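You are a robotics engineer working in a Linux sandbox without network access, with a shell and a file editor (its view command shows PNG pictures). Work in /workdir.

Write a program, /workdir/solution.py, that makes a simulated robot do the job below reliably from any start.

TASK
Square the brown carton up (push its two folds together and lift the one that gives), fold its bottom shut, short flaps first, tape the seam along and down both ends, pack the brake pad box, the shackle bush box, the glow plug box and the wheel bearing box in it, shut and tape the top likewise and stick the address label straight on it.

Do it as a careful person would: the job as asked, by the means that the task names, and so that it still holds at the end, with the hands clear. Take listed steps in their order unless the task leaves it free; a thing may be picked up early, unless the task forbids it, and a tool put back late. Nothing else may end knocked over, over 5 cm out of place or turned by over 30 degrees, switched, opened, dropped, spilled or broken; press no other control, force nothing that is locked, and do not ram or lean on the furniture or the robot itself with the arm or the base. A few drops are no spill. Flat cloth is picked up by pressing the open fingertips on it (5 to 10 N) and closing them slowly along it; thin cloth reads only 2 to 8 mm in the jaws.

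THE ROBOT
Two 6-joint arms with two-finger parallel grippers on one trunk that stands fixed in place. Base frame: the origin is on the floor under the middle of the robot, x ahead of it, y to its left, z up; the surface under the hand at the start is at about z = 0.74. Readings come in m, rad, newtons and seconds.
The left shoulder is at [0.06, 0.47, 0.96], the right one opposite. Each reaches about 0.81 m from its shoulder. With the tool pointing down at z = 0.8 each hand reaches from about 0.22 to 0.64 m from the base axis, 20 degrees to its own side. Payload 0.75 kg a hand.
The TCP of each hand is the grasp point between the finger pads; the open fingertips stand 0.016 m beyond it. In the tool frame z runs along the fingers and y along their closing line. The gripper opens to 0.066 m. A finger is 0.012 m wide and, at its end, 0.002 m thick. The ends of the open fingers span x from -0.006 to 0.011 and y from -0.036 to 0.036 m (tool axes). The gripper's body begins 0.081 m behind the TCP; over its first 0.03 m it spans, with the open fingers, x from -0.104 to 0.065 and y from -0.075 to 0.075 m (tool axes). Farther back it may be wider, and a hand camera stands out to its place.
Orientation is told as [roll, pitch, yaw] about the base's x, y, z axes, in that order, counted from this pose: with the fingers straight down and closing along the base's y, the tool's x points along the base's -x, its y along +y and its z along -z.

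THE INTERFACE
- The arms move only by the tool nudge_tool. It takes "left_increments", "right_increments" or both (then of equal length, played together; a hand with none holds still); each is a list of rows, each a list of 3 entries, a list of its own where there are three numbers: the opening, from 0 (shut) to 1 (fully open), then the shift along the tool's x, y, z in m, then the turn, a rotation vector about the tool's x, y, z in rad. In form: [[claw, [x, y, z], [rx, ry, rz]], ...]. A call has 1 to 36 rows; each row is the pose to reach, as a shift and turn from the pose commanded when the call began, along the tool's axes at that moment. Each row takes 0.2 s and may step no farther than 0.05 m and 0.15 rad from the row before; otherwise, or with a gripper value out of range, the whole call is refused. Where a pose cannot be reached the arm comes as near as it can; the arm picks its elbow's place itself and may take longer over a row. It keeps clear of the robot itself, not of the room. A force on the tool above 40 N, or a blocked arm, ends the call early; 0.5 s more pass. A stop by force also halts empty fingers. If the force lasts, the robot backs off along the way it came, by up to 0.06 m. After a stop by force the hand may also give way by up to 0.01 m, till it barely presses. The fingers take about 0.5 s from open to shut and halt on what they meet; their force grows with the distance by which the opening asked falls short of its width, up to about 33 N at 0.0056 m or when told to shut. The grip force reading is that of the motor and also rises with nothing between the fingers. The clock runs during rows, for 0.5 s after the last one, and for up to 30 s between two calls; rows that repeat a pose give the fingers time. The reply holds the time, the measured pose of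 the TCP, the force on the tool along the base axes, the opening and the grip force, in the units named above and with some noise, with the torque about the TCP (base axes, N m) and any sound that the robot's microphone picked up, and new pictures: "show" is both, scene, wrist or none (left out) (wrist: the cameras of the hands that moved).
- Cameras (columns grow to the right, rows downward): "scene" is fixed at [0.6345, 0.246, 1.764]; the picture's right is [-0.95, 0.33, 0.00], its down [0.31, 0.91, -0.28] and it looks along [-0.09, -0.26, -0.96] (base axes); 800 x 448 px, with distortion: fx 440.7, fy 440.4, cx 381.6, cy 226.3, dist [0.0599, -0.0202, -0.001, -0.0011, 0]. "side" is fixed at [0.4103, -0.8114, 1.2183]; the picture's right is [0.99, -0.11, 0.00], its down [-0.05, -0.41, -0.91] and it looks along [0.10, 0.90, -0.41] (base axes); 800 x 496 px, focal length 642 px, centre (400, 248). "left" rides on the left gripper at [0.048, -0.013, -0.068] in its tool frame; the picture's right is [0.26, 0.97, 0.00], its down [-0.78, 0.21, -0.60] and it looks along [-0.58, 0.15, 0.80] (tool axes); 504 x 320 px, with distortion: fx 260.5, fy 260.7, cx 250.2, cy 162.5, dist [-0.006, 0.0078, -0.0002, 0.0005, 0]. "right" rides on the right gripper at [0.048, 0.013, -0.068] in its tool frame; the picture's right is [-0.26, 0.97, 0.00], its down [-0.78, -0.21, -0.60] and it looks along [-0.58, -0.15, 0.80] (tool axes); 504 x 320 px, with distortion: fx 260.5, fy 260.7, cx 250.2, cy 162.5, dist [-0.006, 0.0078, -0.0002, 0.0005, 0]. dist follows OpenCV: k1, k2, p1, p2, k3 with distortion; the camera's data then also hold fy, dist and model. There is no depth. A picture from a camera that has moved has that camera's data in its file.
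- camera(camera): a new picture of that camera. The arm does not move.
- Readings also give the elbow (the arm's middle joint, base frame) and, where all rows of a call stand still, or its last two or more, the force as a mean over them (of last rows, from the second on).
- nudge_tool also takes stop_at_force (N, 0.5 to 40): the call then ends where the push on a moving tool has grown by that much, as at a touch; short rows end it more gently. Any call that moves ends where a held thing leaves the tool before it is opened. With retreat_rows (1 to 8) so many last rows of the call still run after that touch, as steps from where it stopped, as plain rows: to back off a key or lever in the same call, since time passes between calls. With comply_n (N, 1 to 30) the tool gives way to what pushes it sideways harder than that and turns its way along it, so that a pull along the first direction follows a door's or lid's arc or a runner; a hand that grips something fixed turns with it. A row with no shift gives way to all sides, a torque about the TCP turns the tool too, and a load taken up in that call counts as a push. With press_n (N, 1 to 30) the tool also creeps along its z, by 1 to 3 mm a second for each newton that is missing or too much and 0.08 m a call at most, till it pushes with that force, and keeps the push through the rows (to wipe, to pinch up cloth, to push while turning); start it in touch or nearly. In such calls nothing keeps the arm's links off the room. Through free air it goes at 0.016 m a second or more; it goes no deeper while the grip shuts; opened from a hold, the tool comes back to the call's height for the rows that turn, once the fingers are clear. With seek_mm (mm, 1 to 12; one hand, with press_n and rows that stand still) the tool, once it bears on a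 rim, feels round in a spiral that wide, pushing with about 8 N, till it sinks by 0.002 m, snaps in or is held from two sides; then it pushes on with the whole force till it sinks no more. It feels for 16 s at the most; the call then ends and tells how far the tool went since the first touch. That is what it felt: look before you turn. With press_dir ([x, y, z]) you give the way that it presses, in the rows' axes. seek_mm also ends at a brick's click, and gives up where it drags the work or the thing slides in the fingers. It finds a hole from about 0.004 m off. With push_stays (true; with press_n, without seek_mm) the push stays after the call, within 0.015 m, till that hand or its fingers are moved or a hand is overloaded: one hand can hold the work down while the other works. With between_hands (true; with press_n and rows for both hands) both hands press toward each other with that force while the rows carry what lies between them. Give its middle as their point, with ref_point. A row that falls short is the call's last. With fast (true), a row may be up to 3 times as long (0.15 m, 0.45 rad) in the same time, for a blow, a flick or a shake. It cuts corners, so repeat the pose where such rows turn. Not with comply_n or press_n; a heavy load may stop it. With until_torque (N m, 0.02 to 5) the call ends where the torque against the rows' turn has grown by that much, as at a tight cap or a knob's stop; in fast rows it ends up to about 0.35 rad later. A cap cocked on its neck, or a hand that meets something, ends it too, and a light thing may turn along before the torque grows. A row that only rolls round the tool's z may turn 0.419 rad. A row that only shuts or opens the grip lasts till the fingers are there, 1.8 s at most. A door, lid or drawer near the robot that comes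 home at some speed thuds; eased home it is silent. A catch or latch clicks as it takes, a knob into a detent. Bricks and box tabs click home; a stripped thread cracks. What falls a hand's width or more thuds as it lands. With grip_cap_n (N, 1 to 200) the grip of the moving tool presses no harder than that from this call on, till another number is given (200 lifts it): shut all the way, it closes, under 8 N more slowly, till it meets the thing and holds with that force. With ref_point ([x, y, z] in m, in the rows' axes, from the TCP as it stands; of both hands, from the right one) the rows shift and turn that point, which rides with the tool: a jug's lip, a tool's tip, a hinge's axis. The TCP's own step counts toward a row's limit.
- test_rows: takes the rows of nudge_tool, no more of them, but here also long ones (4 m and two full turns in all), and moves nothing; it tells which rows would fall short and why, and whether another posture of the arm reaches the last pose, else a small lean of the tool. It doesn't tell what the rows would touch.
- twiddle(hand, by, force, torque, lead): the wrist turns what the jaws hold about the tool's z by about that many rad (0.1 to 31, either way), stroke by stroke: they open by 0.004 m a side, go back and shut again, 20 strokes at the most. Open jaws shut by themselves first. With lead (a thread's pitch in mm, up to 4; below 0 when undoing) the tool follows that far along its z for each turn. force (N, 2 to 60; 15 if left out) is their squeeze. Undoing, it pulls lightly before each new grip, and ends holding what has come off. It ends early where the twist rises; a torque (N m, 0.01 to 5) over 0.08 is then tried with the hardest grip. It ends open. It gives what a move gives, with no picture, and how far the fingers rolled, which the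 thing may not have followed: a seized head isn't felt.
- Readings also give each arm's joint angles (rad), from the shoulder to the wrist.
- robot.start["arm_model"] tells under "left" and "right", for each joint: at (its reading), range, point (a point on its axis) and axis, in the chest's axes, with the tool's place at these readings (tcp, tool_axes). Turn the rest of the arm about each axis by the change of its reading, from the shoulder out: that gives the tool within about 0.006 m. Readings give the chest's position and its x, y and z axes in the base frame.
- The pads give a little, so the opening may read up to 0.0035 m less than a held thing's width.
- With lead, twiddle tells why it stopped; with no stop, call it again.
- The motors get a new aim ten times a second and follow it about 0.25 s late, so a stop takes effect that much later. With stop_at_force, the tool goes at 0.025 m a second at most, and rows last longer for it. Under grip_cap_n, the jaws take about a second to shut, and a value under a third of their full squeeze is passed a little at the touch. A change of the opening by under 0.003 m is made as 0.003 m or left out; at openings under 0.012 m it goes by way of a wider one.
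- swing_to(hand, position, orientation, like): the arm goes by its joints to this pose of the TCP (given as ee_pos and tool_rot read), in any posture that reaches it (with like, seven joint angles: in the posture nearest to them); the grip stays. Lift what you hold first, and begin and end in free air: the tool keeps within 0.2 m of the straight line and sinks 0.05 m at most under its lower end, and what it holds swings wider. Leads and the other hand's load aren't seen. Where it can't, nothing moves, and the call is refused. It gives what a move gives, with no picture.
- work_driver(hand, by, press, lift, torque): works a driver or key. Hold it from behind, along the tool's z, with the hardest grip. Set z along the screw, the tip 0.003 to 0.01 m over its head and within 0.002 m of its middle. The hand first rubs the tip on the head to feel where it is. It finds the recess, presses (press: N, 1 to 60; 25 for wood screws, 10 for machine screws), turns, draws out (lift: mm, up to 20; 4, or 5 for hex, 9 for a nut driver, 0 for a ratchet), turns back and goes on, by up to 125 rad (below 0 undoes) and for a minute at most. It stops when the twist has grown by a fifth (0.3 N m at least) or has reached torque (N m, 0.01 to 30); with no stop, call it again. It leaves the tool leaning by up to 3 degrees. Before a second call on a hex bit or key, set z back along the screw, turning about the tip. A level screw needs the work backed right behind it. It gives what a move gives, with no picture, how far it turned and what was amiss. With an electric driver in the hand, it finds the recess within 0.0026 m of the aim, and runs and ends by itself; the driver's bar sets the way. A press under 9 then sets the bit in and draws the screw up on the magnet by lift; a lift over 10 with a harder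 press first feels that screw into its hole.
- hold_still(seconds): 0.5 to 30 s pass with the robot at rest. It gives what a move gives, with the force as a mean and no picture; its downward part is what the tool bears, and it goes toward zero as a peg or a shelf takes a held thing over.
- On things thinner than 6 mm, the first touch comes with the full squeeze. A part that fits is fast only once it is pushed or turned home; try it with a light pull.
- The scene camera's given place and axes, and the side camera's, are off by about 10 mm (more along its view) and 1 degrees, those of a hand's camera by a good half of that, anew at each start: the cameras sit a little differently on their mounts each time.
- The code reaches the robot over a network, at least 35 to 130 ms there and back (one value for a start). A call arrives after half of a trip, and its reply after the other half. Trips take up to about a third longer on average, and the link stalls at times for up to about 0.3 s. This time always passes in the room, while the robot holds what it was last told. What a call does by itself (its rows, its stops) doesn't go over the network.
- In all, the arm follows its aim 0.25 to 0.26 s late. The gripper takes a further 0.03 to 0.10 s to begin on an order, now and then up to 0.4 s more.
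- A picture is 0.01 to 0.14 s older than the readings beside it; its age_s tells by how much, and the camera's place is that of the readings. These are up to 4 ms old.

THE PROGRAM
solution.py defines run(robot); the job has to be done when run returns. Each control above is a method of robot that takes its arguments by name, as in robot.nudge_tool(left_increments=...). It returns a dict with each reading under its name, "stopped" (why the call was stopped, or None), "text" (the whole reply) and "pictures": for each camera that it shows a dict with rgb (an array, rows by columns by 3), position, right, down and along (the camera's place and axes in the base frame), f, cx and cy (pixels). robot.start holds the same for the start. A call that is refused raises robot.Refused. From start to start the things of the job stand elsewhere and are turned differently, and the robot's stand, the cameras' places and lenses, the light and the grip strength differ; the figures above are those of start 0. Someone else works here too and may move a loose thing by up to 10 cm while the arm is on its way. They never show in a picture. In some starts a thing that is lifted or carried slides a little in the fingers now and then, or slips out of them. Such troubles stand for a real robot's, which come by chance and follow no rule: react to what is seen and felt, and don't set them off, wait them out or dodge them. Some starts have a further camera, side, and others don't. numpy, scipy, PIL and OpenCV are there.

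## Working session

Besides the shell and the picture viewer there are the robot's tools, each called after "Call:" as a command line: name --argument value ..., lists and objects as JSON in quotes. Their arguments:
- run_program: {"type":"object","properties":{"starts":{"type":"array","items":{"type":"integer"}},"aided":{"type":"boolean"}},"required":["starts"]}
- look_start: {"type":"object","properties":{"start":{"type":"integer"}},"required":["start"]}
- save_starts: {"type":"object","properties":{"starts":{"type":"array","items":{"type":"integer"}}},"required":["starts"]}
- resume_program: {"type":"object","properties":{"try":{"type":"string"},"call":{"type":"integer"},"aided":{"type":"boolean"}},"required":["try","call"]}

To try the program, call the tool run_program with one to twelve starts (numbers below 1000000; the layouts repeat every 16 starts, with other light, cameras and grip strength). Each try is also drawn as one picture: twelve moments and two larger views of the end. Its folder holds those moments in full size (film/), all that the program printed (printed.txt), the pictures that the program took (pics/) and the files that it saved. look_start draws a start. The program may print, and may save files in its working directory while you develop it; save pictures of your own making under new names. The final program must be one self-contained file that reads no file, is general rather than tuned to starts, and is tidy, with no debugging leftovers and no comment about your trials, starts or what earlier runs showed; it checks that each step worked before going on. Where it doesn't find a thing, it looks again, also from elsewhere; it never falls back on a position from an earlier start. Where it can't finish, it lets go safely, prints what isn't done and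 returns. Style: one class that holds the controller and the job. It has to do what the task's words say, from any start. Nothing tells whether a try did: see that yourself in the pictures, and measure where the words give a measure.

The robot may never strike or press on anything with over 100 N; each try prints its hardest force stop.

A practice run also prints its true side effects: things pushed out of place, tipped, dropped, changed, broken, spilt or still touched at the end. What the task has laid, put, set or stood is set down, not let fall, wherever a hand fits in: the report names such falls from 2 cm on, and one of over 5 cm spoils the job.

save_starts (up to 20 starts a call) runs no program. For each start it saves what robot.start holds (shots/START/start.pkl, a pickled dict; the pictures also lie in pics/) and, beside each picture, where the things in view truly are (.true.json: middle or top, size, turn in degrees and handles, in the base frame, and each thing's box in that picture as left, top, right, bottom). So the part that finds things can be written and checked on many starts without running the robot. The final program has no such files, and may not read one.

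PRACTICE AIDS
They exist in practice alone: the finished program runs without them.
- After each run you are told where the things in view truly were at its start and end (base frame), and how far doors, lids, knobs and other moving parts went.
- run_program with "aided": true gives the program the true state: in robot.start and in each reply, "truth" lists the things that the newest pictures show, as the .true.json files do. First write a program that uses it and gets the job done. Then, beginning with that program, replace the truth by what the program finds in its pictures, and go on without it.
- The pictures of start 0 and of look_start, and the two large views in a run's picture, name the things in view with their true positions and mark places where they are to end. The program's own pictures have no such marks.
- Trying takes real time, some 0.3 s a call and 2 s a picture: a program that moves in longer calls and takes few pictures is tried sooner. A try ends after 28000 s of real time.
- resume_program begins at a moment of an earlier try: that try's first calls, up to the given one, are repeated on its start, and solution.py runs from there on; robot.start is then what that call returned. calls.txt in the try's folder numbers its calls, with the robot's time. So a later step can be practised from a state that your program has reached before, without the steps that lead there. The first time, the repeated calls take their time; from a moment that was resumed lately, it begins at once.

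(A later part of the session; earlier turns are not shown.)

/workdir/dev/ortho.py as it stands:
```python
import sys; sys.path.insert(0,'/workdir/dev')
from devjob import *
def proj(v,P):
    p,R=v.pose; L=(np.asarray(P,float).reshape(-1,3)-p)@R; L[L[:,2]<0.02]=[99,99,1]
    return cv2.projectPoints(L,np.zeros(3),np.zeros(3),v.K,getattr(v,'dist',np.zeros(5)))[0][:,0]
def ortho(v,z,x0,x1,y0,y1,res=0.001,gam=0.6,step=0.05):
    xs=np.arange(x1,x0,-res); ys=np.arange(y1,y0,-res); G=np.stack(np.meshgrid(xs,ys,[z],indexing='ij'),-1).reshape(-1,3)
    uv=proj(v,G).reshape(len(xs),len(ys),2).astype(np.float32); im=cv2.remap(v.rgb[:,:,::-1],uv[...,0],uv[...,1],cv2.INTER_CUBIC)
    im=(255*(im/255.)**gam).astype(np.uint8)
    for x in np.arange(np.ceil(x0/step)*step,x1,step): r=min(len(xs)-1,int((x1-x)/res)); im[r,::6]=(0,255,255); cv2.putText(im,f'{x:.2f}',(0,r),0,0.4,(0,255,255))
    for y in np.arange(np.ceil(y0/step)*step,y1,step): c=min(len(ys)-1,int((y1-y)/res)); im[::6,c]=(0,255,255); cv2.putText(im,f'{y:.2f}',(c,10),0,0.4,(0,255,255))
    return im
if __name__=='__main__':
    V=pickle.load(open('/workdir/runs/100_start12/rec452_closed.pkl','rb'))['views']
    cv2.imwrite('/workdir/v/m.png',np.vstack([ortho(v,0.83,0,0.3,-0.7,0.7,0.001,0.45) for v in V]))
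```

```bash
cd /workdir && cat src/60_square.py src/62_flaps.py src/64_tape.py
```

```text
    # ---- Squaring up

    def pushing_place(self, flat):
        """Where the flat carton has room and its folds can be pushed together hard; and how hard that is."""
        def lever(centre, yaw):
            return max(abs((centre - SHOULDER[h]) @ rot_z(yaw) @ X) for h in HANDS)

        def cost(centre, yaw):
            hands = [goal(centre + 0.192 * out, tool(slant(out, lean), -out), by=NAIL)
                     for out, lean in ((rot_z(yaw) @ Y, 15), (rot_z(yaw) @ -Y, -4))]
            room = clearance(np.vstack([footprint(centre, yaw, 0.25, 0.372)] + [w.p + hand_points(0) @ w.R.T for w in hands]), blocks)
            moved = np.linalg.norm(centre - flat.centre) + 0.2 * abs(yaw - flat.yaw)
            return max(lever(centre, yaw), 0.36) + 4 * max(0.005 - room, 0) + 0.2 * moved

        blocks = self.surroundings()
        centre, yaw = min(((at_height([x, flat.centre[1] + y], TABLE), rad(yaw)) for x, y, yaw in product(
            np.arange(self.edge + 0.08, 0.46, 0.015), np.arange(-0.04, 0.041, 0.01), range(-12, 21, 4))), key=lambda pose: cost(*pose))
        return SimpleNamespace(centre=centre, yaw=yaw, push=min(22, SHOULDER_TORQUE / lever(centre, yaw)))

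    def open_flat(self, flat, place):
        """Pushes the two folds together, lifts the right one and bends the carton past square."""
        def nail(hand, point, yaw, lean, force=ZERO):
            camera = -SIDE[hand] * rot_z(np.clip(yaw, rad(-15), rad(8 if hand == "left" else 45))) @ Y
            R = tool(slant(SIDE[hand] * rot_z(yaw) @ Y, lean), camera)
            return within_reach(hand, goal(point, R, 0, force, NAIL), NAIL, 0.05)

        def left_lean(lying):
            return 6 if lying is flat else 10  # which brings the nail to the seam between the two layers

        def at_fold(hand, lying, offset, gap, height=0.0, push=0, press=0):
            v, u, _ = rot_z(lying.yaw).T
            point = lying.centre + offset * v + (0.186 + gap) * SIDE[hand] * u + height * Z
            return nail(hand, point, lying.yaw, left_lean(lying) if hand == "left" else -4, -push * SIDE[hand] * u - press * Z)

        def awkward(hand, offset):
            w, blocks = at_fold(hand, flat, offset, 0.011), self.surroundings()
            points = w.p + hand_points(0) @ w.R.T
            crowded = max(0.004 - clearance(points, blocks), 0) + max(0.02 - clearance(points, blocks[-1:]), 0)
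            return abs(offset) + 10 * crowded + 0.3 * abs(w.R[:, 2] @ rot_z(flat.yaw) @ X) + (self.plan(hand, [w])[1] < 0.01)

        def folds(lying, *stage):
            return {h: [at_fold(h, lying, offsets[h], *stage)] for h in HANDS}

        def seat(lying, gap):
            """Sets both nails on the table beside the folds; the right one then pushes the carton up to the left one."""
            u = rot_z(lying.yaw) @ Y
            self.move(folds(lying, gap, 0, 0, 3), step=0.012, hold=1)
            self.move({"left": [nail("left", self.where("left", NAIL), lying.yaw, left_lean(lying), -6 * u - 4 * Z)],
                       "right": [nail("right", self.where("right", NAIL) + 2 * gap * u + 0.001 * Z, lying.yaw, -4, 6 * u)]},
                      step=0.01, hold=2)

        def gap():
            return np.linalg.norm(self.where("left", NAIL) - self.where("right", NAIL))

        offsets = {h: min((0, -0.015, 0.015, -0.03, 0.03), key=lambda offset: awkward(h, offset)) for h in HANDS}
        self.begin({h: [at_fold(h, flat, offsets[h], 0.011, height) for height in (0.12, 0.02)] for h in HANDS})
        self.move(folds(flat, 0.011, 0.02))
        seat(flat, 0.011)
        lying = self.pushing_place(flat)
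        self.move(folds(flat, 0, 0.008, 7), step=0.006)
        self.move(folds(lying, 0, 0.008, 7), step=0.01)
        self.move(folds(lying, 0, 0.005, 3))
        self.move(folds(lying, 0.006, 0.005))
        seat(lying, 0.006)
        self.peek()
        (v, u, _), left, right = rot_z(lying.yaw).T, self.where("left", NAIL), self.where("right", NAIL)
        pivot = right + 0.15 * u
        span, aside = (left - pivot) @ u, (left - pivot) @ v
        target = at_height(place - 0.11 * Y + offsets["right"] * X, pivot[2])

        def both(shear, push, left_lean, right_lean, rock=0, moved=0, clear=0):
            yaw, foot = lying.yaw * (1 - moved), pivot + moved * (target - pivot)
            across, along, _ = rot_z(yaw).T
            a = at_height(foot, left[2]) + span * slant(along, 90 - rock) + aside * across
            b = foot + 0.15 * slant(-along, 90 - shear + rock) - 0.005 * Z - clear * along
            press = np.interp(shear, [50, 70], [4, 0]) * (push > 0)
            return (nail("left", a, yaw, left_lean, push * unit(b - a) - press * Z),
                    nail("right", b, yaw, right_lean, push * unit(a - b)))

        def do(*stages, step=0.012):
            self.move(dict(zip(HANDS, zip(*[both(*stage) for stage in stages]))), step=step, hold=1)
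            self.peek()

        do((3, 10, 10, -4), (14, 10, 10, -4))
        flat_gap = gap()
        # Rocking the fingers under load breaks the creases loose.
        do((14, 16, 10, -11), (14, 16, 10, -4), (14, lying.push, 10, -11), (14, lying.push, 10, -4),
           (14, 15, 16, -11), (14, 15, 10, -4), (14, 12, 12, -4))
        do((22, 8, 15, -3), (30, 6, 15, -3), (40, 4, 15, -3))
        if gap() > flat_gap - 0.005:
            do((20, 5, 15, -4), (2, 5, 15, -4), (2, 0, 15, -4, 0, 0, 0.01))
            raise RuntimeError("the fold did not give")
        do((50, 3, 17, -3), (58, 2, 20, -3))
        do((70, 2, 22, -2, 6, 0.1), (85, 2, 26, 0, 18, 0.3), (100, 2, 32, 2, 30, 0.6),
           (115, 2, 38, 5, 40, 0.85), (138, 2, 44, 12, 50, 1))
        self.call("hold_still", seconds=8)
        do((120, 1, 38, 6, 38, 1), (110, 1, 30, 2, 22, 1), (105, 1, 26, 0, 8, 1), (102, 0, 24, 0, 0, 1))
        do((102, 0, 24, 0, 0, 1, 0.055), step=0.008)
        self.move({"left": [shifted(self.aim["left"], 0.015 * Y), shifted(self.aim["left"], 0.04 * Y + 0.20 * Z)],
                   "right": [self.aim["right"], shifted(self.aim["right"], 0.10 * Z - 0.02 * Y)]})

    def stand_up(self, tube, place):
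        """Takes the lying carton by its upper bottom flap and stands it on its top flaps."""
        def held(tip, grip=0, lift=0.012, depth=0.008):
            share = min(tip / 85, 1)
            A = rot_z(tube.yaw * (1 - share)) @ rot_y(rad(tip))
            middle = at_height(tube.centre + share * (place - tube.centre),
                               TABLE + lift + (HEIGHT / 2 + FLAP) * np.sin(rad(tip)) + SHORT / 2 * np.cos(rad(tip)))
            R = tool(slant(-X, 82), -Y)
            point = middle + A @ (np.array([-0.10, 0, 0.0755]) - depth * R[:, 2]) + 0.012 * share * X
            return within_reach("right", goal(point, A @ R, grip))

        front = held(0, 1, 0, 0.063)
        reach = [shifted(front, 0.06 * Z), shifted(front, -0.012 * Z), held(0, 1, 0)]
        carry = [held(tip) for tip in (15, 30, 45, 60, 75)] + [held(90, lift=0.008), held(90, lift=-0.002)]
        self.begin({"right": reach + carry})
        self.go("right", *reach, step=0.02)
        self.grip("right", 0)
        self.peek()
        self.go("right", *carry, step=0.02, turn=0.08, hold=1)
        self.let_go("right", 0.5, 0.05 * Z)

    def let_go(self, hand, opening, away):
        self.grip(hand, opening, hold=2)
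        self.go(hand, within_reach(hand, shifted(self.aim[hand], away)))

    def peek(self):
        pass

    # ---- Flaps

    def fold_pair(self, carton, half, height, spread, end, push):
        """Folds the flaps on the left and on the right inward together, each with a shut hand."""
        axes = rot_z(wrap(carton.yaw, np.pi / 2))

        def both(angle, gap=0.0, force=push, radius=0.055):
            poses = []
            for h in HANDS:
                out = SIDE[h] * axes[:, 1]
                R, normal = tool(slant(out, 47), -out), slant(out, 90 - angle)
                point = at_height(carton.centre, height) + half * out + radius * slant(-out, angle)
                poses.append(goal(point + normal * (0.002 + gap + TIP[0] * abs(normal @ R[:, 0])), R, 0,
                                  -force * normal, TIP))
            return poses

        before = [both(0, spread + 0.04, 0, 0.11), both(0, spread + 0.02, 0, 0.055 - spread / 3)]
        fold = [both(angle, 0, push * angle / end) for angle in np.linspace(0, end, 6)]
        self.begin(dict(zip(HANDS, zip(*before, *fold))))
        self.move(dict(zip(HANDS, zip(*before))))
        self.move(dict(zip(HANDS, zip(*fold))), step=0.012, hold=1)
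        self.peek()
        self.move(dict(zip(HANDS, zip(both(75, 0, 2), both(55, 0, 1), both(45, 0.04, 0)))), step=0.02)

    def crease(self, hand, hinge, out, camera, lean):
        """Squeezes a half folded flap against the inside of its wall, so that it stays down."""
        def astride(inward, height, grip, lean=0):
            R = tool(slant(out, lean) + 0.3 * camera, camera)
            return within_reach(hand, goal(hinge - inward * out + height * Z - 0.018 * camera, R, grip, by=TIP))

        down = [astride(0.008, 0.10, 1, lean), astride(0.012, 0.02, 1, lean / 2), astride(0.012, -0.032, 1)]
        self.begin({hand: down})
        self.go(hand, *down, step=0.015)
        for grip in (0.6, 0.3, 0.2):
            with suppress(RuntimeError):  # the yielding flap is taken for a thing that slips out
                self.go(hand, astride(0.033 * grip - 0.003, -0.032, grip), step=0.005, hold=1)
        self.peek()
        self.go(hand, astride(0.025, -0.032, 0.9), astride(0.02, 0.02, 0.9, lean / 2), astride(0.01, 0.10, 0.9, lean))

    def turn_standing(self, carton, yaw, place):
        """Takes the upturned carton by a long flap, and turns and moves it."""
        first, last = (wrap(angle + np.pi / 4) - np.pi / 4 for angle in (carton.yaw, yaw))

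        def held(share, lift=0.008, grip=0):
            along = rot_z(first + share * (last - first)) @ X
            middle = carton.centre + share * (place - carton.centre)
            return goal(at_height(middle, 0.974 + lift) + SHORT / 2 * np.cross(along, Z), tool(Z, -along), grip)

        reach = [within_reach("right", held(0, 0.06, 0.7)), held(0, 0, 0.7)]
        carry = [held(share) for share in np.linspace(0, 1, 5)] + [held(1, -0.002)]
        self.begin({"right": reach + carry})
        self.go("right", *reach)
        self.grip("right", 0)
        self.go("right", *carry, step=0.02, turn=0.08, hold=1)
        self.let_go("right", 0.5, 0.05 * Z)


    def fold_short_top(self, carton, out):
        """Pushes a short top flap over with one finger of the open right hand, then creases it."""
        hinge, camera = at_height(carton.centre, RIM - 0.0055) + LONG / 2 * out, np.cross(Z, out) * np.sign(-out[0])

        def astride(inward, height, grip):
            return goal(hinge - inward * out + height * Z, tool(Z, camera), grip, by=TIP)

        reach = [within_reach("right", astride(-0.055, 0.11, 0.5)), within_reach("right", astride(-0.04, 0.05, 0.5))]
        fold = [within_reach("right", astride(-0.02, 0.045, 0.7)), astride(0.005, 0.03, 1), astride(0.012, 0.01, 1), astride(0.012, -0.032, 1)]
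        self.begin({"right": reach + fold})
        self.go("right", *reach)
        self.go("right", *fold, step=0.012)
        self.peek()
        for grip in (0.6, 0.3, 0.2):
            with suppress(RuntimeError):  # the yielding flap is taken for a thing that slips out
                self.go("right", astride(0.033 * grip - 0.003, -0.032, grip), step=0.005, hold=1)
        self.peek()
        self.go("right", astride(0.025, -0.032, 0.9), astride(0.02, 0.02, 0.9), within_reach("right", astride(0.01, 0.10, 0.9)))

    # ---- Taping

    def hold_flaps(self, carton, top):
        """Presses both long flaps shut with the open left hand, from the near end."""
        def pressing(turn, height, force):
            point = at_height(carton.centre, top + height) - 0.01 * rot_z(carton.yaw) @ X
            return goal(point, tool(slant(rot_z(rad(turn)) @ -X, 46), Z), 1, -force * Z, TIP)

        way = self.easiest("left", [[within_reach("left", pressing(turn, 0.09, 0)), pressing(turn, 0.03, 4),
                                     pressing(turn, 0.002, 18)] for turn in (-22, -26, -30, -34)])
        self.begin({"left": way})
        self.go("left", *way, step=0.012, hold=1)

    def hold_side(self, carton, top):
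        """Moves the left hand out of the tape's way, onto the left flap."""
        e, n, _ = rot_z(carton.yaw).T
        R = tool(slant(n, 52), Z)

        def pressing(out, height, force):
            return goal(at_height(carton.centre, top + height) + out * n, R, 0, -force * Z, TIP)

        self.go("left", shifted(self.aim["left"], 0.035 * Z - 0.02 * e))
        self.go("left", shifted(self.aim["left"], 0.1 * n, 0))
        way = [pressing(0.08, 0.035, 0), pressing(0.058, 0.008, 0), pressing(0.058, 0.003, 18)]
        self.begin({"left": way})
        self.go("left", *way, step=0.012)

    def gun_arc(self, gun):
        """From the grasp of the lying gun to where it hangs clear, its nose staying on the table meanwhile."""
        for turn in rad([0, 2, -2, 4, -4, 6, -6, 8, -8, 10, -10]):  # the last joint cannot point the camera outward
            nose = at_height(gun.centre, TABLE) + rot_z(gun.yaw) @ (0.041 * X + 0.207 * rot_z(turn) @ X)
            ways = [(rot_z(gun.yaw + turn * (1 + share)) @ X, 82 - 55 * share) for share in np.linspace(0, 1, 7)]
            arc = [goal(nose + 0.209 * slant(-along, angle), tool(Z, along), 0) for along, angle in ways]
            arc += [shifted(arc[-1], 0.04 * Z), shifted(arc[-1], 0.17 * Z - 0.1 * ways[-1][0])]
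            q, least = self.plan("right", arc)
            if least > 0.05 and q[4] > 0:
                return arc
        raise RuntimeError("the tape gun lies out of reach")

    def take_gun(self, gun):
        """Lifts the gun in a light grip, so that it tips until its handle rests on the palm."""
        arc = self.gun_arc(gun)
        way = [shifted(arc[0], 0.08 * Z, 0.75), shifted(arc[0], ZERO, 0.75)]
        self.begin({"right": way + arc})
        self.go("right", *way, step=0.015, hold=1)
        self.grip("right", 0, hold=5, grip_cap_n=13)
        self.load["right"] = SimpleNamespace(weight=3, point=ZERO, middle=ZERO)
        self.go("right", *arc[1:-1], step=0.018, hold=1)
        self.grip("right", 0, hold=2, grip_cap_n=200)
        self.go("right", arc[-1])

    def put_gun_back(self, gun):
        arc = self.gun_arc(gun)[::-1]
        self.begin({"right": arc})
        self.go("right", arc[1])
        self.go("right", arc[2], step=0.012, grip_cap_n=13)
        self.load["right"] = None
        self.go("right", *arc[3:], step=0.015, hold=1)
        self.grip("right", 0.75, grip_cap_n=200)
        self.go("right", shifted(self.aim["right"], 0.12 * Z))

    def gun_goal(self, roller, e, lean, force=ZERO):
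        """The waypoint that holds the gun's roller at a point, the gun leaning back from the way `e`."""
        down, ahead = -slant(-e, lean), slant(e, 90 - lean)
        R = np.column_stack([down, ahead, np.cross(down, ahead)]) @ self.gun.axes.T
        return goal(roller, R, 0, force, self.gun.roller)

    def run_tape(self, carton, top):
        e, n, _ = rot_z(carton.yaw).T
        end = LONG / 2 + 0.0135

        def at(along, height, lean, pull=0, down=0, aside=0):
            roller = at_height(carton.centre, top + 0.012 + height) + along * e + aside * n
            return self.gun_goal(roller, e, lean, -pull * e - down * Z)

        def do(*stages, step=0.008):
            self.go("right", *[at(*stage) for stage in stages], step=step, turn=0.06, hold=1)
            self.peek()

        approach = [at(end - 0.04, 0.0, 15, aside=-0.24), at(end + 0.02, -0.04, 2, aside=-0.13), at(end + 0.015, -0.054, -5)]
        self.begin({"right": approach + [at(0, 0, 16), at(-end, -0.058, 50)]})
        self.go("right", *approach, step=0.02, turn=0.08, hold=1)
        self.peek()
        do((end, -0.054, -5, 8))
        do((end, -0.035, -3, 8, -1), (end, -0.012, 0, 7, -2), (end - 0.002, 0.008, 4, 4, -2))
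        do((end - 0.02, 0.014, 8, 2, 0), (end - 0.04, 0.008, 12, 2, 1), (end - 0.045, 0, 12, 2, 10))
        do((end - 0.07, 0, 14, 2, 10))
        self.hold_side(carton, top)
        do((0.02, 0, 16, 2, 10), (-0.04, 0, 20, 2, 10), (-end + 0.01, 0, 44, 1, 10))
        do((-end - 0.012, 0.002, 47, 1, 3), (-end - 0.032, 0, 50, 1, 0))
        do((-end - 0.022, -0.024, 55, 0, 1), (-end - 0.008, -0.034, 56, 0, 1), (-end, -0.035, 56, -7, 1))
        do((-end, -0.054, 56, -7, 2))
        do((-end, -0.054, 42, -7, 2))
        do((-end, -0.054, 32, -7, 2))
        do((-end - 0.045, -0.054, 32), (-end - 0.05, 0.02, 22))
```

```bash
cd /workdir && cat src/66_flip.py src/70_pack.py src/80_label.py src/90_job.py
```

```text
    # ---- Turning over

    def flip_goal(self, hand, centre, height, yaw, roll, lean, gap=0.0, push=17):
        """The waypoint that sets a hand's fingertips on a long wall of the rolling carton."""
        out, up = SIDE[hand] * rot_z(yaw) @ Y, rot_z(yaw) @ rot_y(rad(roll)) @ Z
        point = at_height(centre, height) + out * (SHORT / 2 + 0.0015 + gap + TIP[0] * abs(np.sin(rad(lean))))
        return goal(point, tool(out * np.cos(rad(lean)) + up * np.sin(rad(lean)), up), float(hand == "right"), -push * out, TIP)

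    def flip(self, carton, place):
        """Lifts the carton between both hands and rolls it upright: the right drives, the left is the pivot."""
        def both(centre, height, yaw, roll, lean, *press):
            return (self.flip_goal("left", centre, height, yaw, 0, 50, *press),
                    self.flip_goal("right", centre, height, yaw, roll, lean, *press))

        def do(stages, **options):
            self.move(dict(zip(HANDS, zip(*stages))), **options)

        c, yaw = carton.centre, carton.yaw
        reach = [both(c, 0.953, yaw, 0, 40, 0.05, 0), both(c, 0.856, yaw, 0, 40, 0.02, 0), both(c, 0.856, yaw, 0, 40, 0.004, 0)]
        slide = [both(c, 0.856, yaw, 0, 40, 0, 6), both(place, 0.856, 0, 0, 40, 0, 6), both(place, 0.856, 0, 0, 40, 0.008, 0)]
        take = [both(place, 0.853, 0, 0, 12, 0.008, 0), both(place, 0.853, 0, 0, 12)]
        lift = [both(place, 0.876, 0, 0, 11), both(place, 0.93, 0, 0, 5)]
        roll = [both(place, 0.93, 0, -angle, lean) for angle, lean in ((60, 0), (120, 0), (180, -5))]
        lower = [both(place, height, 0, -180, -12) for height in (0.83, 0.818, 0.810, 0.803, 0.796)]
        self.begin(dict(zip(HANDS, zip(*reach, *slide, *take, *lift, *roll, *lower))))
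        do(reach)
        do(slide, step=0.008)
        do(take, step=0.005, hold=2)
        do(lift, step=0.012, turn=0.03)
        self.peek()
        do(roll, turn=0.06)
        self.peek()
        for stage in lower:
            do([stage], step=0.007, turn=0.015)
            if min(self.pose(h)[0][2] - self.aim[h].p[2] for h in HANDS) > 0.003:
                break
        self.peek()
        height = self.where("right")[2]
        do([both(place, height, 0, -180, -12, 0.004, 0), both(place, height + 0.01, 0, -180, -25, 0.02, 0),
            both(place, 0.95, 0, -180, -30, 0.05, 0)])

    def spread(self, carton):
        """Bends the long top flaps out, so that they stay out of the way."""
        def both(angle, push=0, radius=0.057):
            poses = []
            for h in HANDS:
                out = SIDE[h] * rot_z(carton.yaw) @ Y
                normal = slant(out, 90 - angle)
                point = at_height(carton.centre, 0.845) + SHORT / 2 * out + radius * slant(-out, angle) - 0.004 * normal
                poses.append(within_reach(h, goal(point, tool(slant(out, 25), -out), 0, push * normal, TIP)))
            return poses

        inside = [both(12, 0, 0.11), both(25)]
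        bend = [both(0, 2), both(-25, 4), both(-50, 5), both(-75, 5), both(-90, 5), both(-105, 5)]
        leave = [both(-80), both(-55), both(-35), both(-25, 0, 0.12)]
        self.begin(dict(zip(HANDS, zip(*inside, *bend, *leave))))
        self.move(dict(zip(HANDS, zip(*inside))))
        self.move(dict(zip(HANDS, zip(*bend))), step=0.012, hold=3)
        self.peek()
        self.move(dict(zip(HANDS, zip(*leave))), step=0.02)

    def drag(self, carton, place, yaw):
        """Slides the open carton sideways, with the open right hand against the inside of a long wall."""
        side = np.sign(place[1] - carton.centre[1])

        def inside(centre, yaw, height, gap=0.0):
            wall = side * rot_z(yaw) @ Y
            return goal(at_height(centre, height) + (0.074 - gap) * wall, tool(slant(-wall, 8), wall), 1, by=NAIL)

        down = [inside(carton.centre, carton.yaw, 0.95, 0.04), inside(carton.centre, carton.yaw, 0.81, 0.015)]
        slide = [inside(carton.centre, carton.yaw, 0.81), inside(place, yaw, 0.81)]
        up = [inside(place, yaw, 0.81, 0.02), inside(place, yaw, 0.95, 0.04)]
        self.begin({"right": down + slide + up})
        self.go("right", *down)
        self.go("right", *slide, step=0.012, hold=1)
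        self.go("right", *up)

    # ---- Packing

    def grasps(self, hand, box, blocks, most_lean, most_depth):
        """Ways to take a lying box from above that keep clear of the blocks, the best first."""
        options = []
        for across in (0, 1):
            length, width, height = box.size[1 - across], box.size[across], box.size[2]
            for side, pitch, roll, offset, depth, play in product(
                    (1, -1), (0, 10, -10, 20, -20, 30, -30, 40, -40), (0, 8, -8, 16, -16, 24, -24),
                    (0, 0.012, -0.012, 0.024, -0.024), (most_depth, 0.012), (0.022, 0.011)):
                if width < OPENING - 0.008 and abs(offset) < length / 2 - 0.015 and np.hypot(pitch, roll) <= most_lean:
                    cost = abs(pitch) / 15 + abs(roll) / 6 + abs(offset) / 0.01 - depth / 0.008 - play / 0.011
                    options.append((cost, across, side, pitch, roll, offset, min(depth, height - 0.004), play))
        for _, across, side, pitch, roll, offset, depth, play in sorted(options):
            along = side * box.axes[:, 1 - across]
            level = tool(slant(along, pitch), along)
            R, width = spin(rad(roll) * along) @ level, box.size[across] / np.cos(rad(roll)) + play
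            point = box.centre + offset * along + (box.size[2] / 2 - depth) * Z
            grasp = goal(point, R, min(1, width / OPENING), by=TIP)
            if not postures(hand, grasp.p, R):
                continue
            grasp.p += max(0, TABLE + 0.002 - (grasp.p + hand_points(width) @ R.T)[:, 2].min()) * Z
            way = [shifted(grasp, (0.04 + box.size[2]) * unit(Z - R[:, 2])), grasp]
            if hand_clearance(way, blocks) > 0.003 and self.plan(hand, way)[1] > 0.05:
                held = goal(point, level, by=TIP)
                yield SimpleNamespace(hand=hand, way=way, width=box.size[across],
                                      box=block(level.T @ (box.centre - held.p), level.T @ box.axes, box.size))

    def holding(self, grasp, box, lift=0.0, grip=0):
        """The waypoint that brings the grasped box to where `box` lies."""
        return goal(box.centre + lift * Z, box.axes @ grasp.box.axes.T, grip, by=grasp.box.centre)

    def plan_packing(self, name, box, blocks):
        """The right hand's grasp that takes a box into its slot, and that slot."""
        along, height = SLOTS[name]
        axes = rot_z(self.carton.yaw)
        centre = at_height(self.carton.centre, FLOOR + height + box.size[2] / 2) + along * axes[:, 0]
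        for grasp in self.grasps("right", box, blocks, 10, 0.016):
            for quarters in range(4):
                slot = block(centre, axes @ rot_z(quarters * np.pi / 2), box.size)
                way = [self.holding(grasp, slot, 0.1), self.holding(grasp, slot)]
                if abs(way[1].R[:, 1] @ axes[:, 0]) > 0.9 and way[1].R[1, 0] * grasp.way[1].R[1, 0] > 0 and self.plan("right", way)[1] > 0.05:
                    return grasp, slot
        return None

    def plan_relay(self, name, box, blocks):
        """A grasp of either hand that takes a box to a free place from which the right hand can pack it, and that place."""
        places = [block([x, y, TABLE + box.size[2] / 2], rot_z(rad(yaw)), box.size)
                  for x, y, yaw in sorted(product(np.arange(0.29, 0.5, 0.03), np.arange(-0.07, 0.06, 0.02), (90, 60, 120, 30, 150, 0)),
                                          key=lambda p: np.hypot(p[0] - 0.35, p[1] - 0.01) + abs(p[2] - 90) / 1000)]
        outlines = [footprint(place.centre, np.arctan2(*place.axes[1::-1, 0]), *box.size[:2]) for place in places]
        free = (place for place, outline in zip(places, outlines)
                if outline[:, 0].min() > self.edge + 0.005 and clearance(outline, blocks) > 0.015)
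        places = list(islice((place for place in free if self.plan_packing(name, place, blocks)), 12))
        for hand in HANDS:
            for grasp in islice(self.grasps(hand, box, blocks, 45, 0.024), 60):
                for place, half in product(places, (0, 1)):
                    place = block(place.centre, place.axes @ rot_z(half * np.pi), box.size)
                    way = [self.holding(grasp, place, lift, grasp.width / OPENING + 0.14) for lift in (0.07, 0)]
                    if self.plan(hand, way)[1] > 0.05 and hand_clearance(way, blocks) > 0.006:
                        return grasp, place
        raise RuntimeError(f"the {name} is out of reach")

    def pick(self, grasp, height):
        """Takes a box and lifts it."""
        hand = grasp.hand
        self.go(hand, *grasp.way, step=0.015, hold=1)
        self.grip(hand, 0)
        self.peek()
        above = within_reach(hand, shifted(grasp.way[0], (height - grasp.way[0].p[2]) * Z, 0))
        self.go(hand, shifted(grasp.way[0], ZERO, 0), above, step=0.02)

    def set_down(self, grasp, place, height):
        hand, down = grasp.hand, self.holding(grasp, place)
        above = within_reach(hand, shifted(down, (height - down.p[2]) * Z))
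        self.begin({hand: [above, down]})
        self.go(hand, shifted(down, 0.02 * Z), step=0.02)
        self.go(hand, shifted(down, -0.001 * Z), step=0.008, hold=1)
        self.peek()
        self.grip(hand, min(1, (self.opening(hand) + 0.009) / OPENING), hold=2)
        self.go(hand, shifted(self.aim[hand], 0.03 * Z), shifted(above, ZERO, self.aim[hand].grip), step=0.02)

    def move_box(self, name):
        """Takes a box one stage on: into the carton if the right hand reaches it, else to where it does."""
        box = self.find_boxes()[name]
        blocks = self.surroundings(name) + open_carton_blocks(self.carton)
        packing = self.plan_packing(name, box, blocks)
        grasp, place = packing or self.plan_relay(name, box, blocks)
        height = 0.96 if packing else 0.9
        self.begin({grasp.hand: [within_reach(grasp.hand, shifted(grasp.way[0], (height - grasp.way[0].p[2]) * Z))] + grasp.way})
        self.pick(grasp, height)
        self.set_down(grasp, place, height)
        self.park(grasp.hand)
        self.moved(name, place, bool(packing))
        return bool(packing)

    # ---- Labelling

    def pinching(self, point, along, pitch, grip):
        """The waypoint that points the left hand along the label and down, one finger above the other."""
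        return goal(point, tool(slant(-along, 90 - pitch), np.cross(Z, along)), grip, by=TIP)

    def take_label(self, label):
        """Lifts the overhanging end with the lower finger, shuts the upper one on it and peels the label off."""
        along = rot_z(label.yaw) @ X

        def lower_tip(inward, height, grip):
            point = label.centre + (inward - LABEL[0] / 2) * along + height * Z
            return self.pinching(point + grip * OPENING / 2 * slant(along, pitch), along, pitch, grip)

        for pitch in range(40, 66, 5):
            way = [lower_tip(-0.008, 0.09, 0.7), lower_tip(-0.008, 0, 0.7), lower_tip(-0.004, -0.016, 0.7), lower_tip(0.013, -0.016, 0.7)]
            if hand_clearance(way + [lower_tip(0.014, 0.008, 0)], self.surroundings()[-1:]) > 0.012:
                break
        self.begin({"left": way})
        self.go("left", *way, step=0.012, hold=1)
        self.peek()
        self.go("left", lower_tip(0.013, 0.001, 0.7), step=0.004, hold=1)
        self.peek()
        self.go("left", *[lower_tip(0.014, 0.008 - 0.01 * grip, grip) for grip in np.linspace(0.65, 0, 12)], hold=2)
        self.peek()
        self.go("left", lower_tip(0.02, 0.03, 0), lower_tip(0.04, 0.07, 0), lower_tip(0.05, 0.16, 0), step=0.008)
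        self.peek()

    def stick_label(self, carton):
        """Lays the label on the left flap from its far end on, and dabs it down with the right hand."""
        e, n, _ = rot_z(carton.yaw).T
        middle = at_height(carton.centre, RIM + 0.001) + 0.035 * n
        far, free = middle + LABEL[0] / 2 * e, LABEL[0] - 0.015

        def held(slope, lift=0.0, grip=0, back=0.0):
            return self.pinching(far + free * slant(-e, 90 - slope) + lift * Z - back * e, e, 32, grip)

        def over(along, height, aside=0.0, force=0):
            return goal(middle + along * e + aside * n + height * Z, tool(slant(-n, 20), -e), 0, -force * Z, TIP)

        def dabs(places):
            return [over(along, height, aside, force) for along, aside in places
                    for height, force in ((0.012, 0), (0, 6), (0.012, 0))]

        self.begin({"left": [held(45, 0.05), held(6)]})
        self.go("left", held(45, 0.015))
        self.go("left", held(45), held(25), held(6), step=0.006, hold=1)
        self.peek()
        self.begin({"right": [over(0.045, 0.08), over(0.045, 0), over(-0.05, 0)]})
        self.go("right", *dabs([(0.045, 0), (0.022, 0), (0, 0)])[:-1], step=0.01, hold=1)
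        self.grip("left", 0.25, hold=2)
        self.go("left", held(6, 0.004, 0.25, 0.03), step=0.006)
        self.go("left", held(6, 0.06, 0.25, 0.04), shifted(held(6, 0.1, 0.25, 0.02), 0.2 * Y))
        self.go("right", over(0, 0.012), *dabs([(-0.022, 0), (-0.046, 0)] + [(along, -0.025) for along in (-0.045, -0.015, 0.015, 0.045)]
                                                + [(along, 0.025) for along in (0.045, 0.015, -0.015, -0.045)]), step=0.012)
        self.go("right", over(-0.045, 0.08, 0.025))

    # ---- The job

    def surroundings(self, but=None):
        """What stands near the work, as blocks."""
        axes = rot_z(self.label.yaw)
        feeder = block(at_height(self.label.centre, TABLE) + 0.014 * axes[:, 0], axes, [0.142, 0.12, 0.152])
        platform = block([0, 0, 0.79], np.eye(3), [0.36, 1.2, 0.08])
        return [box for name, box in self.boxes.items() if name != but] + gun_blocks(self.gun_rest) + [feeder, platform]

    def roomiest(self, places, points):
        """The first place where `points(place)` keep well clear of the surroundings, else the best one."""
        blocks = self.surroundings()
        return max(places, key=lambda place: min(clearance(points(place), blocks), 0.02))

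    def choose_spot(self):
        ahead = np.clip(self.edge + 0.1 - SPOT[0], 0, 0.01)
        self.spot = self.roomiest([SPOT + [ahead, 0.6 * ahead - aside, 0] for aside in (0, 0.01, 0.02)], lambda place: np.vstack(
            [footprint(place, yaw, LONG, SHORT) for yaw in (np.pi / 2, np.pi / 4, SKEW)]))

    def square_up(self):
        def room(place):
            w = goal(place + 0.115 * Y, tool(slant(Y, 24), -Y), by=NAIL)
            return np.vstack([footprint(place, 0, 0.25, LONG), w.p + hand_points(0) @ w.R.T])

        place = self.roomiest([np.array([0.455, y, TABLE]) for y in (-0.13, -0.145, -0.16, -0.175)], room)
        self.open_flat(self.find_flat(), place)
        self.park()
        self.stand_up(self.find_tube(place), self.spot)
        self.park()

    def shut_bottom(self):
        carton = self.find_carton("upturned", self.spot, np.pi / 2)
        self.fold_pair(carton, LONG / 2, 0.912, 0, 100, 4)
        self.park()
        carton = self.find_carton("upturned", self.spot, np.pi / 2)
        for h, lean in (("left", 20), ("right", 10)):
            out = SIDE[h] * rot_z(wrap(carton.yaw, np.pi / 2)) @ Y
            self.crease(h, at_height(carton.centre, 0.912) + LONG / 2 * out, out, SIDE[h] * np.cross(Z, out), lean)
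            self.park(h)
        self.turn_standing(self.find_carton("upturned", self.spot, np.pi / 2), SKEW, self.spot)
        self.park()

    def tape(self, state, hinge, spread):
        self.fold_pair(self.find_carton(state, self.spot, SKEW), SHORT / 2, hinge, spread, 90, 6)
        self.park()
        carton = self.find_carton(state, self.spot, SKEW)
        self.hold_flaps(carton, hinge + 0.002)
        self.gun_rest = self.find_gun()
        self.take_gun(self.gun_rest)
        self.find_held_gun()
        self.run_tape(carton, hinge + 0.002)
        self.put_gun_back(self.gun_rest)
        self.go("left", shifted(self.aim["left"], 0.06 * Z + 0.04 * Y))
        self.park()

    def turn_over(self):
        def room(place):
            low = [self.flip_goal("right", place, *pose) for pose in ((0.853, 0, 0, 12, 0.008), (0.803, 0, -180, -12))]
            low.append(self.flip_goal("left", place, 0.803, 0, 0, 50, 0.02))
            return np.vstack([footprint(place, 0, LONG + 0.04, SHORT)] + [w.p + hand_points(OPENING * w.grip) @ w.R.T for w in low])

        place = self.roomiest([np.array([self.spot[0], y, TABLE]) for y in (-0.12, -0.13, -0.11, -0.14, -0.1, -0.15, -0.09, -0.16, -0.08)], room)
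        self.flip(self.find_carton("upturned", self.spot, SKEW), place)
        self.park()
        self.spread(self.find_carton("upright", place, 0))
        self.park()
        place = self.roomiest([np.array([self.spot[0], y, TABLE]) for y in (-0.24, -0.22, -0.2, -0.18)],
                              lambda place: footprint(place, 0, LONG, SHORT + 0.02))
        self.drag(self.find_carton("upright", self.carton.centre, 0), place, 0)
        self.park()
        self.find_carton("upright", place, 0)

    def pack(self):
        for name in BOXES:
            if not any(self.move_box(name) for _ in range(3)):
                raise RuntimeError(f"the {name} did not get into the carton")

    def shut_top(self):
        self.drag(self.find_carton("upright", self.carton.centre, 0), self.spot, SKEW)
        self.park()
        carton = self.find_carton("upright", self.spot, SKEW)
        for end in (1, -1):
            self.fold_short_top(carton, end * rot_z(carton.yaw) @ X)
        self.park()

    def put_label(self):
        label = self.find_label()
        self.take_label(label)
        self.stick_label(self.find_carton("upright", self.spot, SKEW))
        self.park()

    def steps(self):
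        return [("square the carton up", self.square_up), ("fold the bottom's short flaps", self.shut_bottom),
                ("shut and tape the bottom", lambda: self.tape("upturned", 0.9165, 0)),
                ("turn the carton over", self.turn_over), ("pack the boxes", self.pack),
                ("fold the top's short flaps", self.shut_top), ("shut and tape the top", lambda: self.tape("upright", RIM, 0.06)),
                ("stick the label on", self.put_label)]
```

```bash
cd /workdir && cat dev/devjob.py dev/sol_all.py dev/ev1.py dev/vw.py dev/build.sh; ls runs | tail -20
```

```text
import sys,os,pickle,glob,traceback; sys.path.insert(0,'/workdir/dev')
from job import *
import job
NS=SimpleNamespace
np.set_printoptions(linewidth=200,suppress=True,precision=3)
def say(*a):
    with open('log.txt','a') as f: print(*a,file=f)
def carton_truth(T):
    """centre, axes (long, across, up the tube), shear and flap angles from the parts in view"""
    T={n.replace('brown carton ','').replace('brown carton','front wall'):t for n,t in T.items() if n.startswith('brown carton') and 'centre' in t}
    th=[t['now'] if n!='back wall' else 180-t['now'] for n,t in T.items() if n in('left wall','right wall','back wall')]; th=th[0] if th else 88.
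    e=np.array([np.cos(rad(th)),np.sin(rad(th)),0]); n=np.array([-e[1],e[0],0])
    W={'front':(-0.0765*e,-Y),'back':(0.0765*e,Y),'left':(-0.1115*X,n),'right':(0.1115*X,-n)}; A=[];B=[];fl={}
    for k,t in T.items():
        w=k.split(); c,o=W[w[0]]
        if w[1]!='wall':
            s=1 if w[1]=='top' else -1; a=rad(t['now']); c=c+s*Z*((0.0505 if w[0] in('front','back') else 0.047)+0.0375*np.cos(a))-o*0.0375*np.sin(a); fl[w[0],w[1]]=t['now']
        A.append(c); B.append(t['centre'])
    if len(A)<3: return None
    A=np.array(A); B=np.array(B); U,S,V=np.linalg.svd((B-B.mean(0)).T@(A-A.mean(0))); R=U@np.diag([1,1,-np.linalg.det(U@V)])@V
    c=B.mean(0)-R@A.mean(0)
    return NS(centre=c,R=R,shear=th,flaps={k:(R@W[k[0]][1],a) for k,a in fl.items()},res=np.abs(A@R.T+c-B).max(),n=len(A))
class Dev(CartonJob):
    def __init__(s,robot):
        s.calls=0; s.truth={}; s.known={t['name']:t for t in robot.start.get('truth',[])}; s.quiet=False; s.shots=0
        if 'pictures' not in robot.start or len(robot.start['pictures'])<3: robot.start=dict(robot.start,pictures={c:None for c in CAMERAS})
        super().__init__(robot)
    def call(s,name,**k):
        r=super().call(name,**k); s.calls+=1
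        if name=='camera' and 'truth' in r: s.truth.update({t['name']:t for t in r['truth']}); s.known.update(s.truth)
        if name!='camera': s.truth={}
        n=[l for l in r['text'].split('\n') if not l.startswith(('left_','right_','chest','clock','left joints','right joints','stops so'))]
        s.notes=n if name!='camera' else []
        if r.get('stopped') or 'out of reach' in r['text']: say('!!',s.calls,r.get('stopped'),*n)
        return r
    def play(s,commands,hold,**k):
        super().play(commands,hold,**k)
        if s.quiet: return
        o=f'{s.calls} t{s.reply["clock"]:.0f} {traceback.extract_stack()[[i for i,f in enumerate(traceback.extract_stack()) if f.name not in("play","move","go","grip","travel","begin","do")][-1]].name}'
        for h in commands:
            p,R=s.pose(h); o+=f' {h[0]}:{np.round(p,3).tolist()} e{np.round((p-s.aim[h].p)*1000).astype(int).tolist()} F{np.round(s.reply[h+"_ft_force"]).astype(int).tolist()} o{s.opening(h):.3f}'
        say(o.replace(', ',','),*[x[:90] for x in s.notes])
    def pic(s,*cams):
        V=s.look(*(cams or('side' if 'side' in s.cameras else 'scene',)))
        for v in V: cv2.imwrite(f'p{s.calls:03d}_{v.name}.jpg',v.rgb[:,:,::-1])
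        s.angles(); return V
    def angles(s):
        c=carton_truth(s.truth)
        if c: say('     carton',c.centre,'long',c.R[:,0].round(2),'up',c.R[:,2].round(2),'shear',c.shear,' '.join(f'{k[0][0]}{k[1][0]}={a:.0f}' for k,(o,a) in sorted(c.flaps.items(),key=lambda x:x[0][::-1])),'res %.3f'%c.res)
        return c
    def record(s,kind,views,**k):
        pickle.dump(dict(kind=kind,views=views,truth=dict(s.truth),known=dict(s.known),errors=s.errors,**k),open(f'rec{s.calls:03d}_{kind}.pkl','wb'))
    def calibrate(s):
        s.quiet=True; V=super().calibrate(); s.quiet=False; s.record('survey',V); say('calibrated',*[np.degrees(s.errors[h][:6]).round(1) for h in HANDS]); return V
    def save(s):
        pickle.dump({k:v for k,v in s.__dict__.items() if k not in('robot','reply')},open(f'state{s.calls}.pkl','wb')); say('SAVED',s.calls)
    def restore(s,run,n):
        s.__dict__.update(pickle.load(open(f'/workdir/runs/{run}/state{n}.pkl','rb')))
    def peek(s):
        s.record('peek',s.pic(*s.peekcams),where=traceback.extract_stack()[-2].name); s.show_boxes()
        if s.load['right']: s.gun_true()
        t=s.truth.get('address label')
        if t and s.showlabel: say('      label',t['centre'],t['yaw'],t['tilt'],t['foot_top_z'])
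    def see_held_gun(s):
        s.look('side','scene'); hp,G=s.gun_true()
        d=np.arctan2(G[2,0],G[0,0]); gx=np.array([np.cos(d),0,np.sin(d)]); G=np.column_stack([gx,-Y,np.cross(gx,-Y)]); hp[1]=0
        s.gun=NS(axes=G,roller=hp+G@[0.235,-0.033,0]); s.load['right']=NS(weight=4,point=s.gun.roller,middle=hp+G@[0.093,0.018,0])
    def see(s,kind):
        V=s.look(); c=s.angles(); s.record(kind,V)
        for v in V:
            if v.name in s.showcams: cv2.imwrite(f'p{s.calls:03d}_{v.name}.jpg',v.rgb[:,:,::-1])
        if kind=='flat':
            t=s.known['brown carton']; a=rad(t['yaw']+90); return NS(centre=at_height(t['centre'],TABLE)-0.075*rot_z(a)@Y,yaw=a)
        e=c.R[:,0]; a=np.arctan2(e[1],e[0])
        if kind=='tube':
            u=rot_z(wrap(a-np.pi/2))@Y; return NS(centre=at_height(c.centre-0.0765*np.cos(rad(c.shear))*u,TABLE),yaw=wrap(a-np.pi/2),shear=c.shear)
        return NS(centre=at_height(c.centre,TABLE),yaw=wrap(a),shear=c.shear)
    showlabel=False; showcams=('scene',); peekcams=()
    def gun_true(s):
        t=s.truth.get('red tape gun')
        if not t: return
        c=np.array(t['centre']); hp=np.array(t['handles'][0]); d=unit(c-hp); p,R=s.pose('right'); best=None
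        for a in np.arange(-60,60,0.25):
            gy=-unit(R[:,1]-d*(R[:,1]@d)); gz=spin(d*rad(a))@np.cross(d,gy); e=abs(np.degrees(np.arccos(gz[2]))-t['tilt'])+0.15*abs(a)
            if best is None or e<best[0]: best=(e,gz)
        gz=best[1]; gx=spin(-gz*np.arctan2(0.018,0.093))@d; gy=np.cross(gz,gx); ro=hp+0.235*gx-0.033*gy; g=R.T@gx
        say('     roller',ro,'gz',gz.round(2),'lean %.0f'%np.degrees(np.arctan2(np.hypot(*gx[:2])*np.sign(gx[0]),-gx[2])),'in tool',R.T@(ro-p),'d %.1f'%np.degrees(np.arctan2(g[2],g[0])),'gx.y %.3f'%g[1],'hp',R.T@(hp-p)); return R.T@(hp-p),R.T@np.column_stack([gx,gy,gz])
    def things(s):
        return {n:block(t['centre']+s.dx*X,rot_z(rad(t['yaw'])),t['size']) for n,t in s.known.items() if n in BOXES or n in('label feeder','address label','leaflet','red tape gun')}
    def show_boxes(s):
        if any(n in BOXES for n in s.truth): say('     ',*[f"{n[:5]} {t['centre']} {t['yaw']:.0f} t{t['tilt']}" for n,t in s.truth.items() if n in BOXES])
    def aim_camera(s,h,target,back,dist,camera):
        R=tool(back,camera); w=goal(target,R,1,by=np.array([0.048,-0.013*SIDE[h],-0.068])+dist*np.array([-0.58,0.15*SIDE[h],0.80]))
        s.begin({h:[w]}); s.grip(h,1,hold=1); s.pic(h)
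    def moved(s,name,place,packed):
        if packed: s.boxes.pop(name); s.packed=s.packed+(name,)
    packed=()
    def find_flat(s): return s.see('flat')
    def find_tube(s,place): return s.see('tube')
    def find_carton(s,state,place,yaw):
        s.carton=s.see(state); return s.carton
    def find_boxes(s):
        s.record('boxes',s.look()); s.show_boxes(); s.boxes={n:b for n,b in s.things().items() if n in BOXES and n not in s.packed}; return s.boxes
    def find_gun(s):
        s.record('gun',s.look('right','scene','side')); return s.see_gun()
    def find_held_gun(s):
        s.record('held',s.look('right','scene','side')); r=s.gun_true(); hp,G=r or (np.array([-0.014,0,-0.030]),rot_y(-rad(52)))
        d=np.arctan2(G[2,0],G[0,0]); gx=np.array([np.cos(d),0,np.sin(d)]); G=np.column_stack([gx,-Y,np.cross(gx,-Y)]); hp[1]=0
        s.gun=NS(axes=G,roller=hp+G@[0.235,-0.033,0]); s.load['right']=NS(weight=4,point=s.gun.roller,middle=hp+G@[0.093,0.018,0])
    def see_label(s):
        t=s.known['address label']; return NS(centre=np.array(t['centre'])+s.dx*X,yaw=rad(t['yaw']+90))
    def find_label(s):
        s.record('label',s.look()); return s.see_label()
    def survey(s):
        s.calibrate(); s.label=s.see_label(); s.gun_rest=s.see_gun(); s.edge=s.gun_rest.centre[0]-0.107
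        s.boxes={n:b for n,b in s.things().items() if n in BOXES}; s.choose_spot(); say('spot',s.spot)
    def all(s,first=0,last=99):
        if first==0: s.survey(); s.save()
        for i,(n,f) in list(enumerate(s.steps()))[first:last]:
            say('==',i,n); f(); s.save()
        s.see('upright')
    dx=0.002
    def see_gun(s):
        t=s.known['red tape gun']; return NS(centre=np.array(t['handles'][0]),yaw=rad(t['yaw']))
import sys; sys.path.insert(0,'/workdir/dev')
from devjob import *
def run(robot):
    j=Dev(robot); j.showcams=()
    try: j.all()
    except Exception as e: say('FAILED',repr(e),[f.name for f in traceback.extract_tb(e.__traceback__)][2:]); j.pic('scene')
import sys,time; sys.path.insert(0,'/workdir/dev')
from vw import *
rng=np.random.default_rng(1); ims=[]
def flaps_of(c,yaw):
    out=[]
    for d in (-Y,X,Y,-X):
        o=rot_z(yaw)@d; f=[a for (w,k),(n,a) in c.flaps.items() if n@o>0.8 and (k=='top')==(c.R[2,2]>0)]; out.append(f[0] if f else np.nan)
    return np.array(out)
for f in sorted(glob.glob('/workdir/runs/*/rec*.pkl')):
    if not any(k in f for k in ('flat','tube','upturned','upright','inverted','closed')) or not any(a in f for a in sys.argv[1:]): continue
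    r=load(f); c=carton_truth(r.get('known',r['truth']) if 'flat' in f else r['truth'])
    if c is None: print('no truth',f); continue
    for cams in (CAMERAS,HANDS):
        V=[v for v in r['views'] if v.name in cams]; t=time.time(); e=c.R[:,0]; a=np.arctan2(e[1],e[0])
        if abs(c.R[2,2])<0.5:
            yaw=wrap(a-np.pi/2); T=np.r_[(c.centre+0.075*np.cos(rad(c.shear))*rot_z(yaw)@Y)[:2],yaw,rad(c.shear)]; m=lying_carton
            p,q=fit(V,m,[0.42,-0.1,0,rad(2)],[0.14,0.2,0.7,0],4000) if 'flat' in f else fit(V,m,[0.455,-0.145,0,rad(88)],[0.05,0.05,0.25,0.3])
            err=np.r_[(p-T)[:2]*1e3,np.degrees(p-T)[2:]]
        else:
            yaw=wrap(a); rim=0.9165 if c.R[2,2]<0 else RIM; m=lambda rows:standing_carton(rows,rim); F=flaps_of(c,yaw)
            p,q=fit(V,m,np.r_[c.centre[:2]+rng.uniform(-.02,.02,2),yaw+rng.uniform(-.1,.1),rad(90),rad([15,50,15,50])],np.r_[0.04,0.04,0.2,0.12,rad([80,65,80,65])])
            err=np.r_[(p[:2]-c.centre[:2])*1e3,np.degrees(p[2]-yaw),abs(np.degrees(p[3])-90)-abs(c.shear-90),np.degrees(p[4:])-F]
        print(f[14:-4].replace('_start','s').replace('/rec',' ')[:18] if len(V)>2 else ' '*18,' '.join(f'{x:.1f}' if i<4 else f'{x:.0f}' for i,x in enumerate(err)),'q%.2f'%q['edges'],'%.0fs'%(time.time()-t),end=' | ' if len(V)>2 else '\n',flush=True)
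        if len(V)>2: ims.append(draw(V,*m(p[None]),c.centre,0.23))
cv2.imwrite('/workdir/v/m.png',np.vstack(ims[:4]))
import sys; sys.path.insert(0,'/workdir/dev')
from ortho import *
def load(f):
    r=pickle.load(open(f if f.endswith('.pkl') else glob.glob(f'/workdir/runs/{f}*')[0],'rb'))
    for v in r['views']:
        if hasattr(v,'dist'):
            v.rgb=cv2.remap(v.rgb,*cv2.initUndistortRectifyMap(v.K,v.dist.astype(float),None,v.K,v.rgb.shape[1::-1],cv2.CV_32F),cv2.INTER_CUBIC,borderMode=cv2.BORDER_REPLICATE); del v.dist
    return r
def draw(views,faces,points,c,r=0.2,size=380):
    row=[]
    for v in views:
        A=around(v,c,r,size); im=cv2.warpAffine(v.rgb[:,:,::-1],A,(size,size),flags=cv2.INTER_CUBIC); im=(255*(im/255.)**0.75).astype(np.uint8)
        T=lambda P:((project(v,P)@A[:,:2].T+A[:,2]).clip(-2000,2000)*8).astype(np.int32)
        if faces is not None:
            o,a,b=np.moveaxis(faces[0],1,0); S=np.vstack([o,o,o+a,o+b]); D=np.vstack([a,b,b,a]); P=(S[:,None]+np.linspace(0,1,14)[:,None]*D[:,None]).reshape(1,-1,3)
            for q in T(P[~hidden(v.pose[0],P,faces)]): cv2.circle(im,tuple(map(int,q)),6,(0,255,0),-1,16,3)
        for k,P in points.items():
            for q in T(P[0]): cv2.circle(im,tuple(map(int,q)),4,(255,255,0),-1,16,3)
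        row.append(im)
    return np.hstack(row+[row[0]*0]*(4-len(row)))
def around(v,c,r,size=380):
    uv=proj(v,c)[0]; d=(np.asarray(c)-v.pose[0])@v.pose[1][:,2]; k=size/(2*r*v.K[0,0]/d)
    return np.array([[k,0,size/2-k*uv[0]],[0,k,size/2-k*uv[1]]])
if __name__=='__main__':
    rows=[]
    for f in sys.argv[1:]:
        r=load(f); c=carton_truth(r['truth']); c=c.centre if c else SPOT
        row=[cv2.warpAffine(v.rgb[:,:,::-1],around(v,c,0.23),(380,380),flags=cv2.INTER_CUBIC) for v in r['views']]
        rows.append(np.hstack(row+[row[0]*0]*(4-len(row))))
    cv2.imwrite('/workdir/v/m.png',np.vstack(rows))
#!/bin/bash
cat /workdir/src/[0-9]*.py > /workdir/dev/job.py
110_start12
111_start12
112_start0
112_start1
112_start11
112_start4
113_start1
114_start1
115_start0
115_start11
115_start4
116_start11
116_start9
117_start11
118_start11
118_start9
119_start9
120_start9
121_start11
122_start9
```

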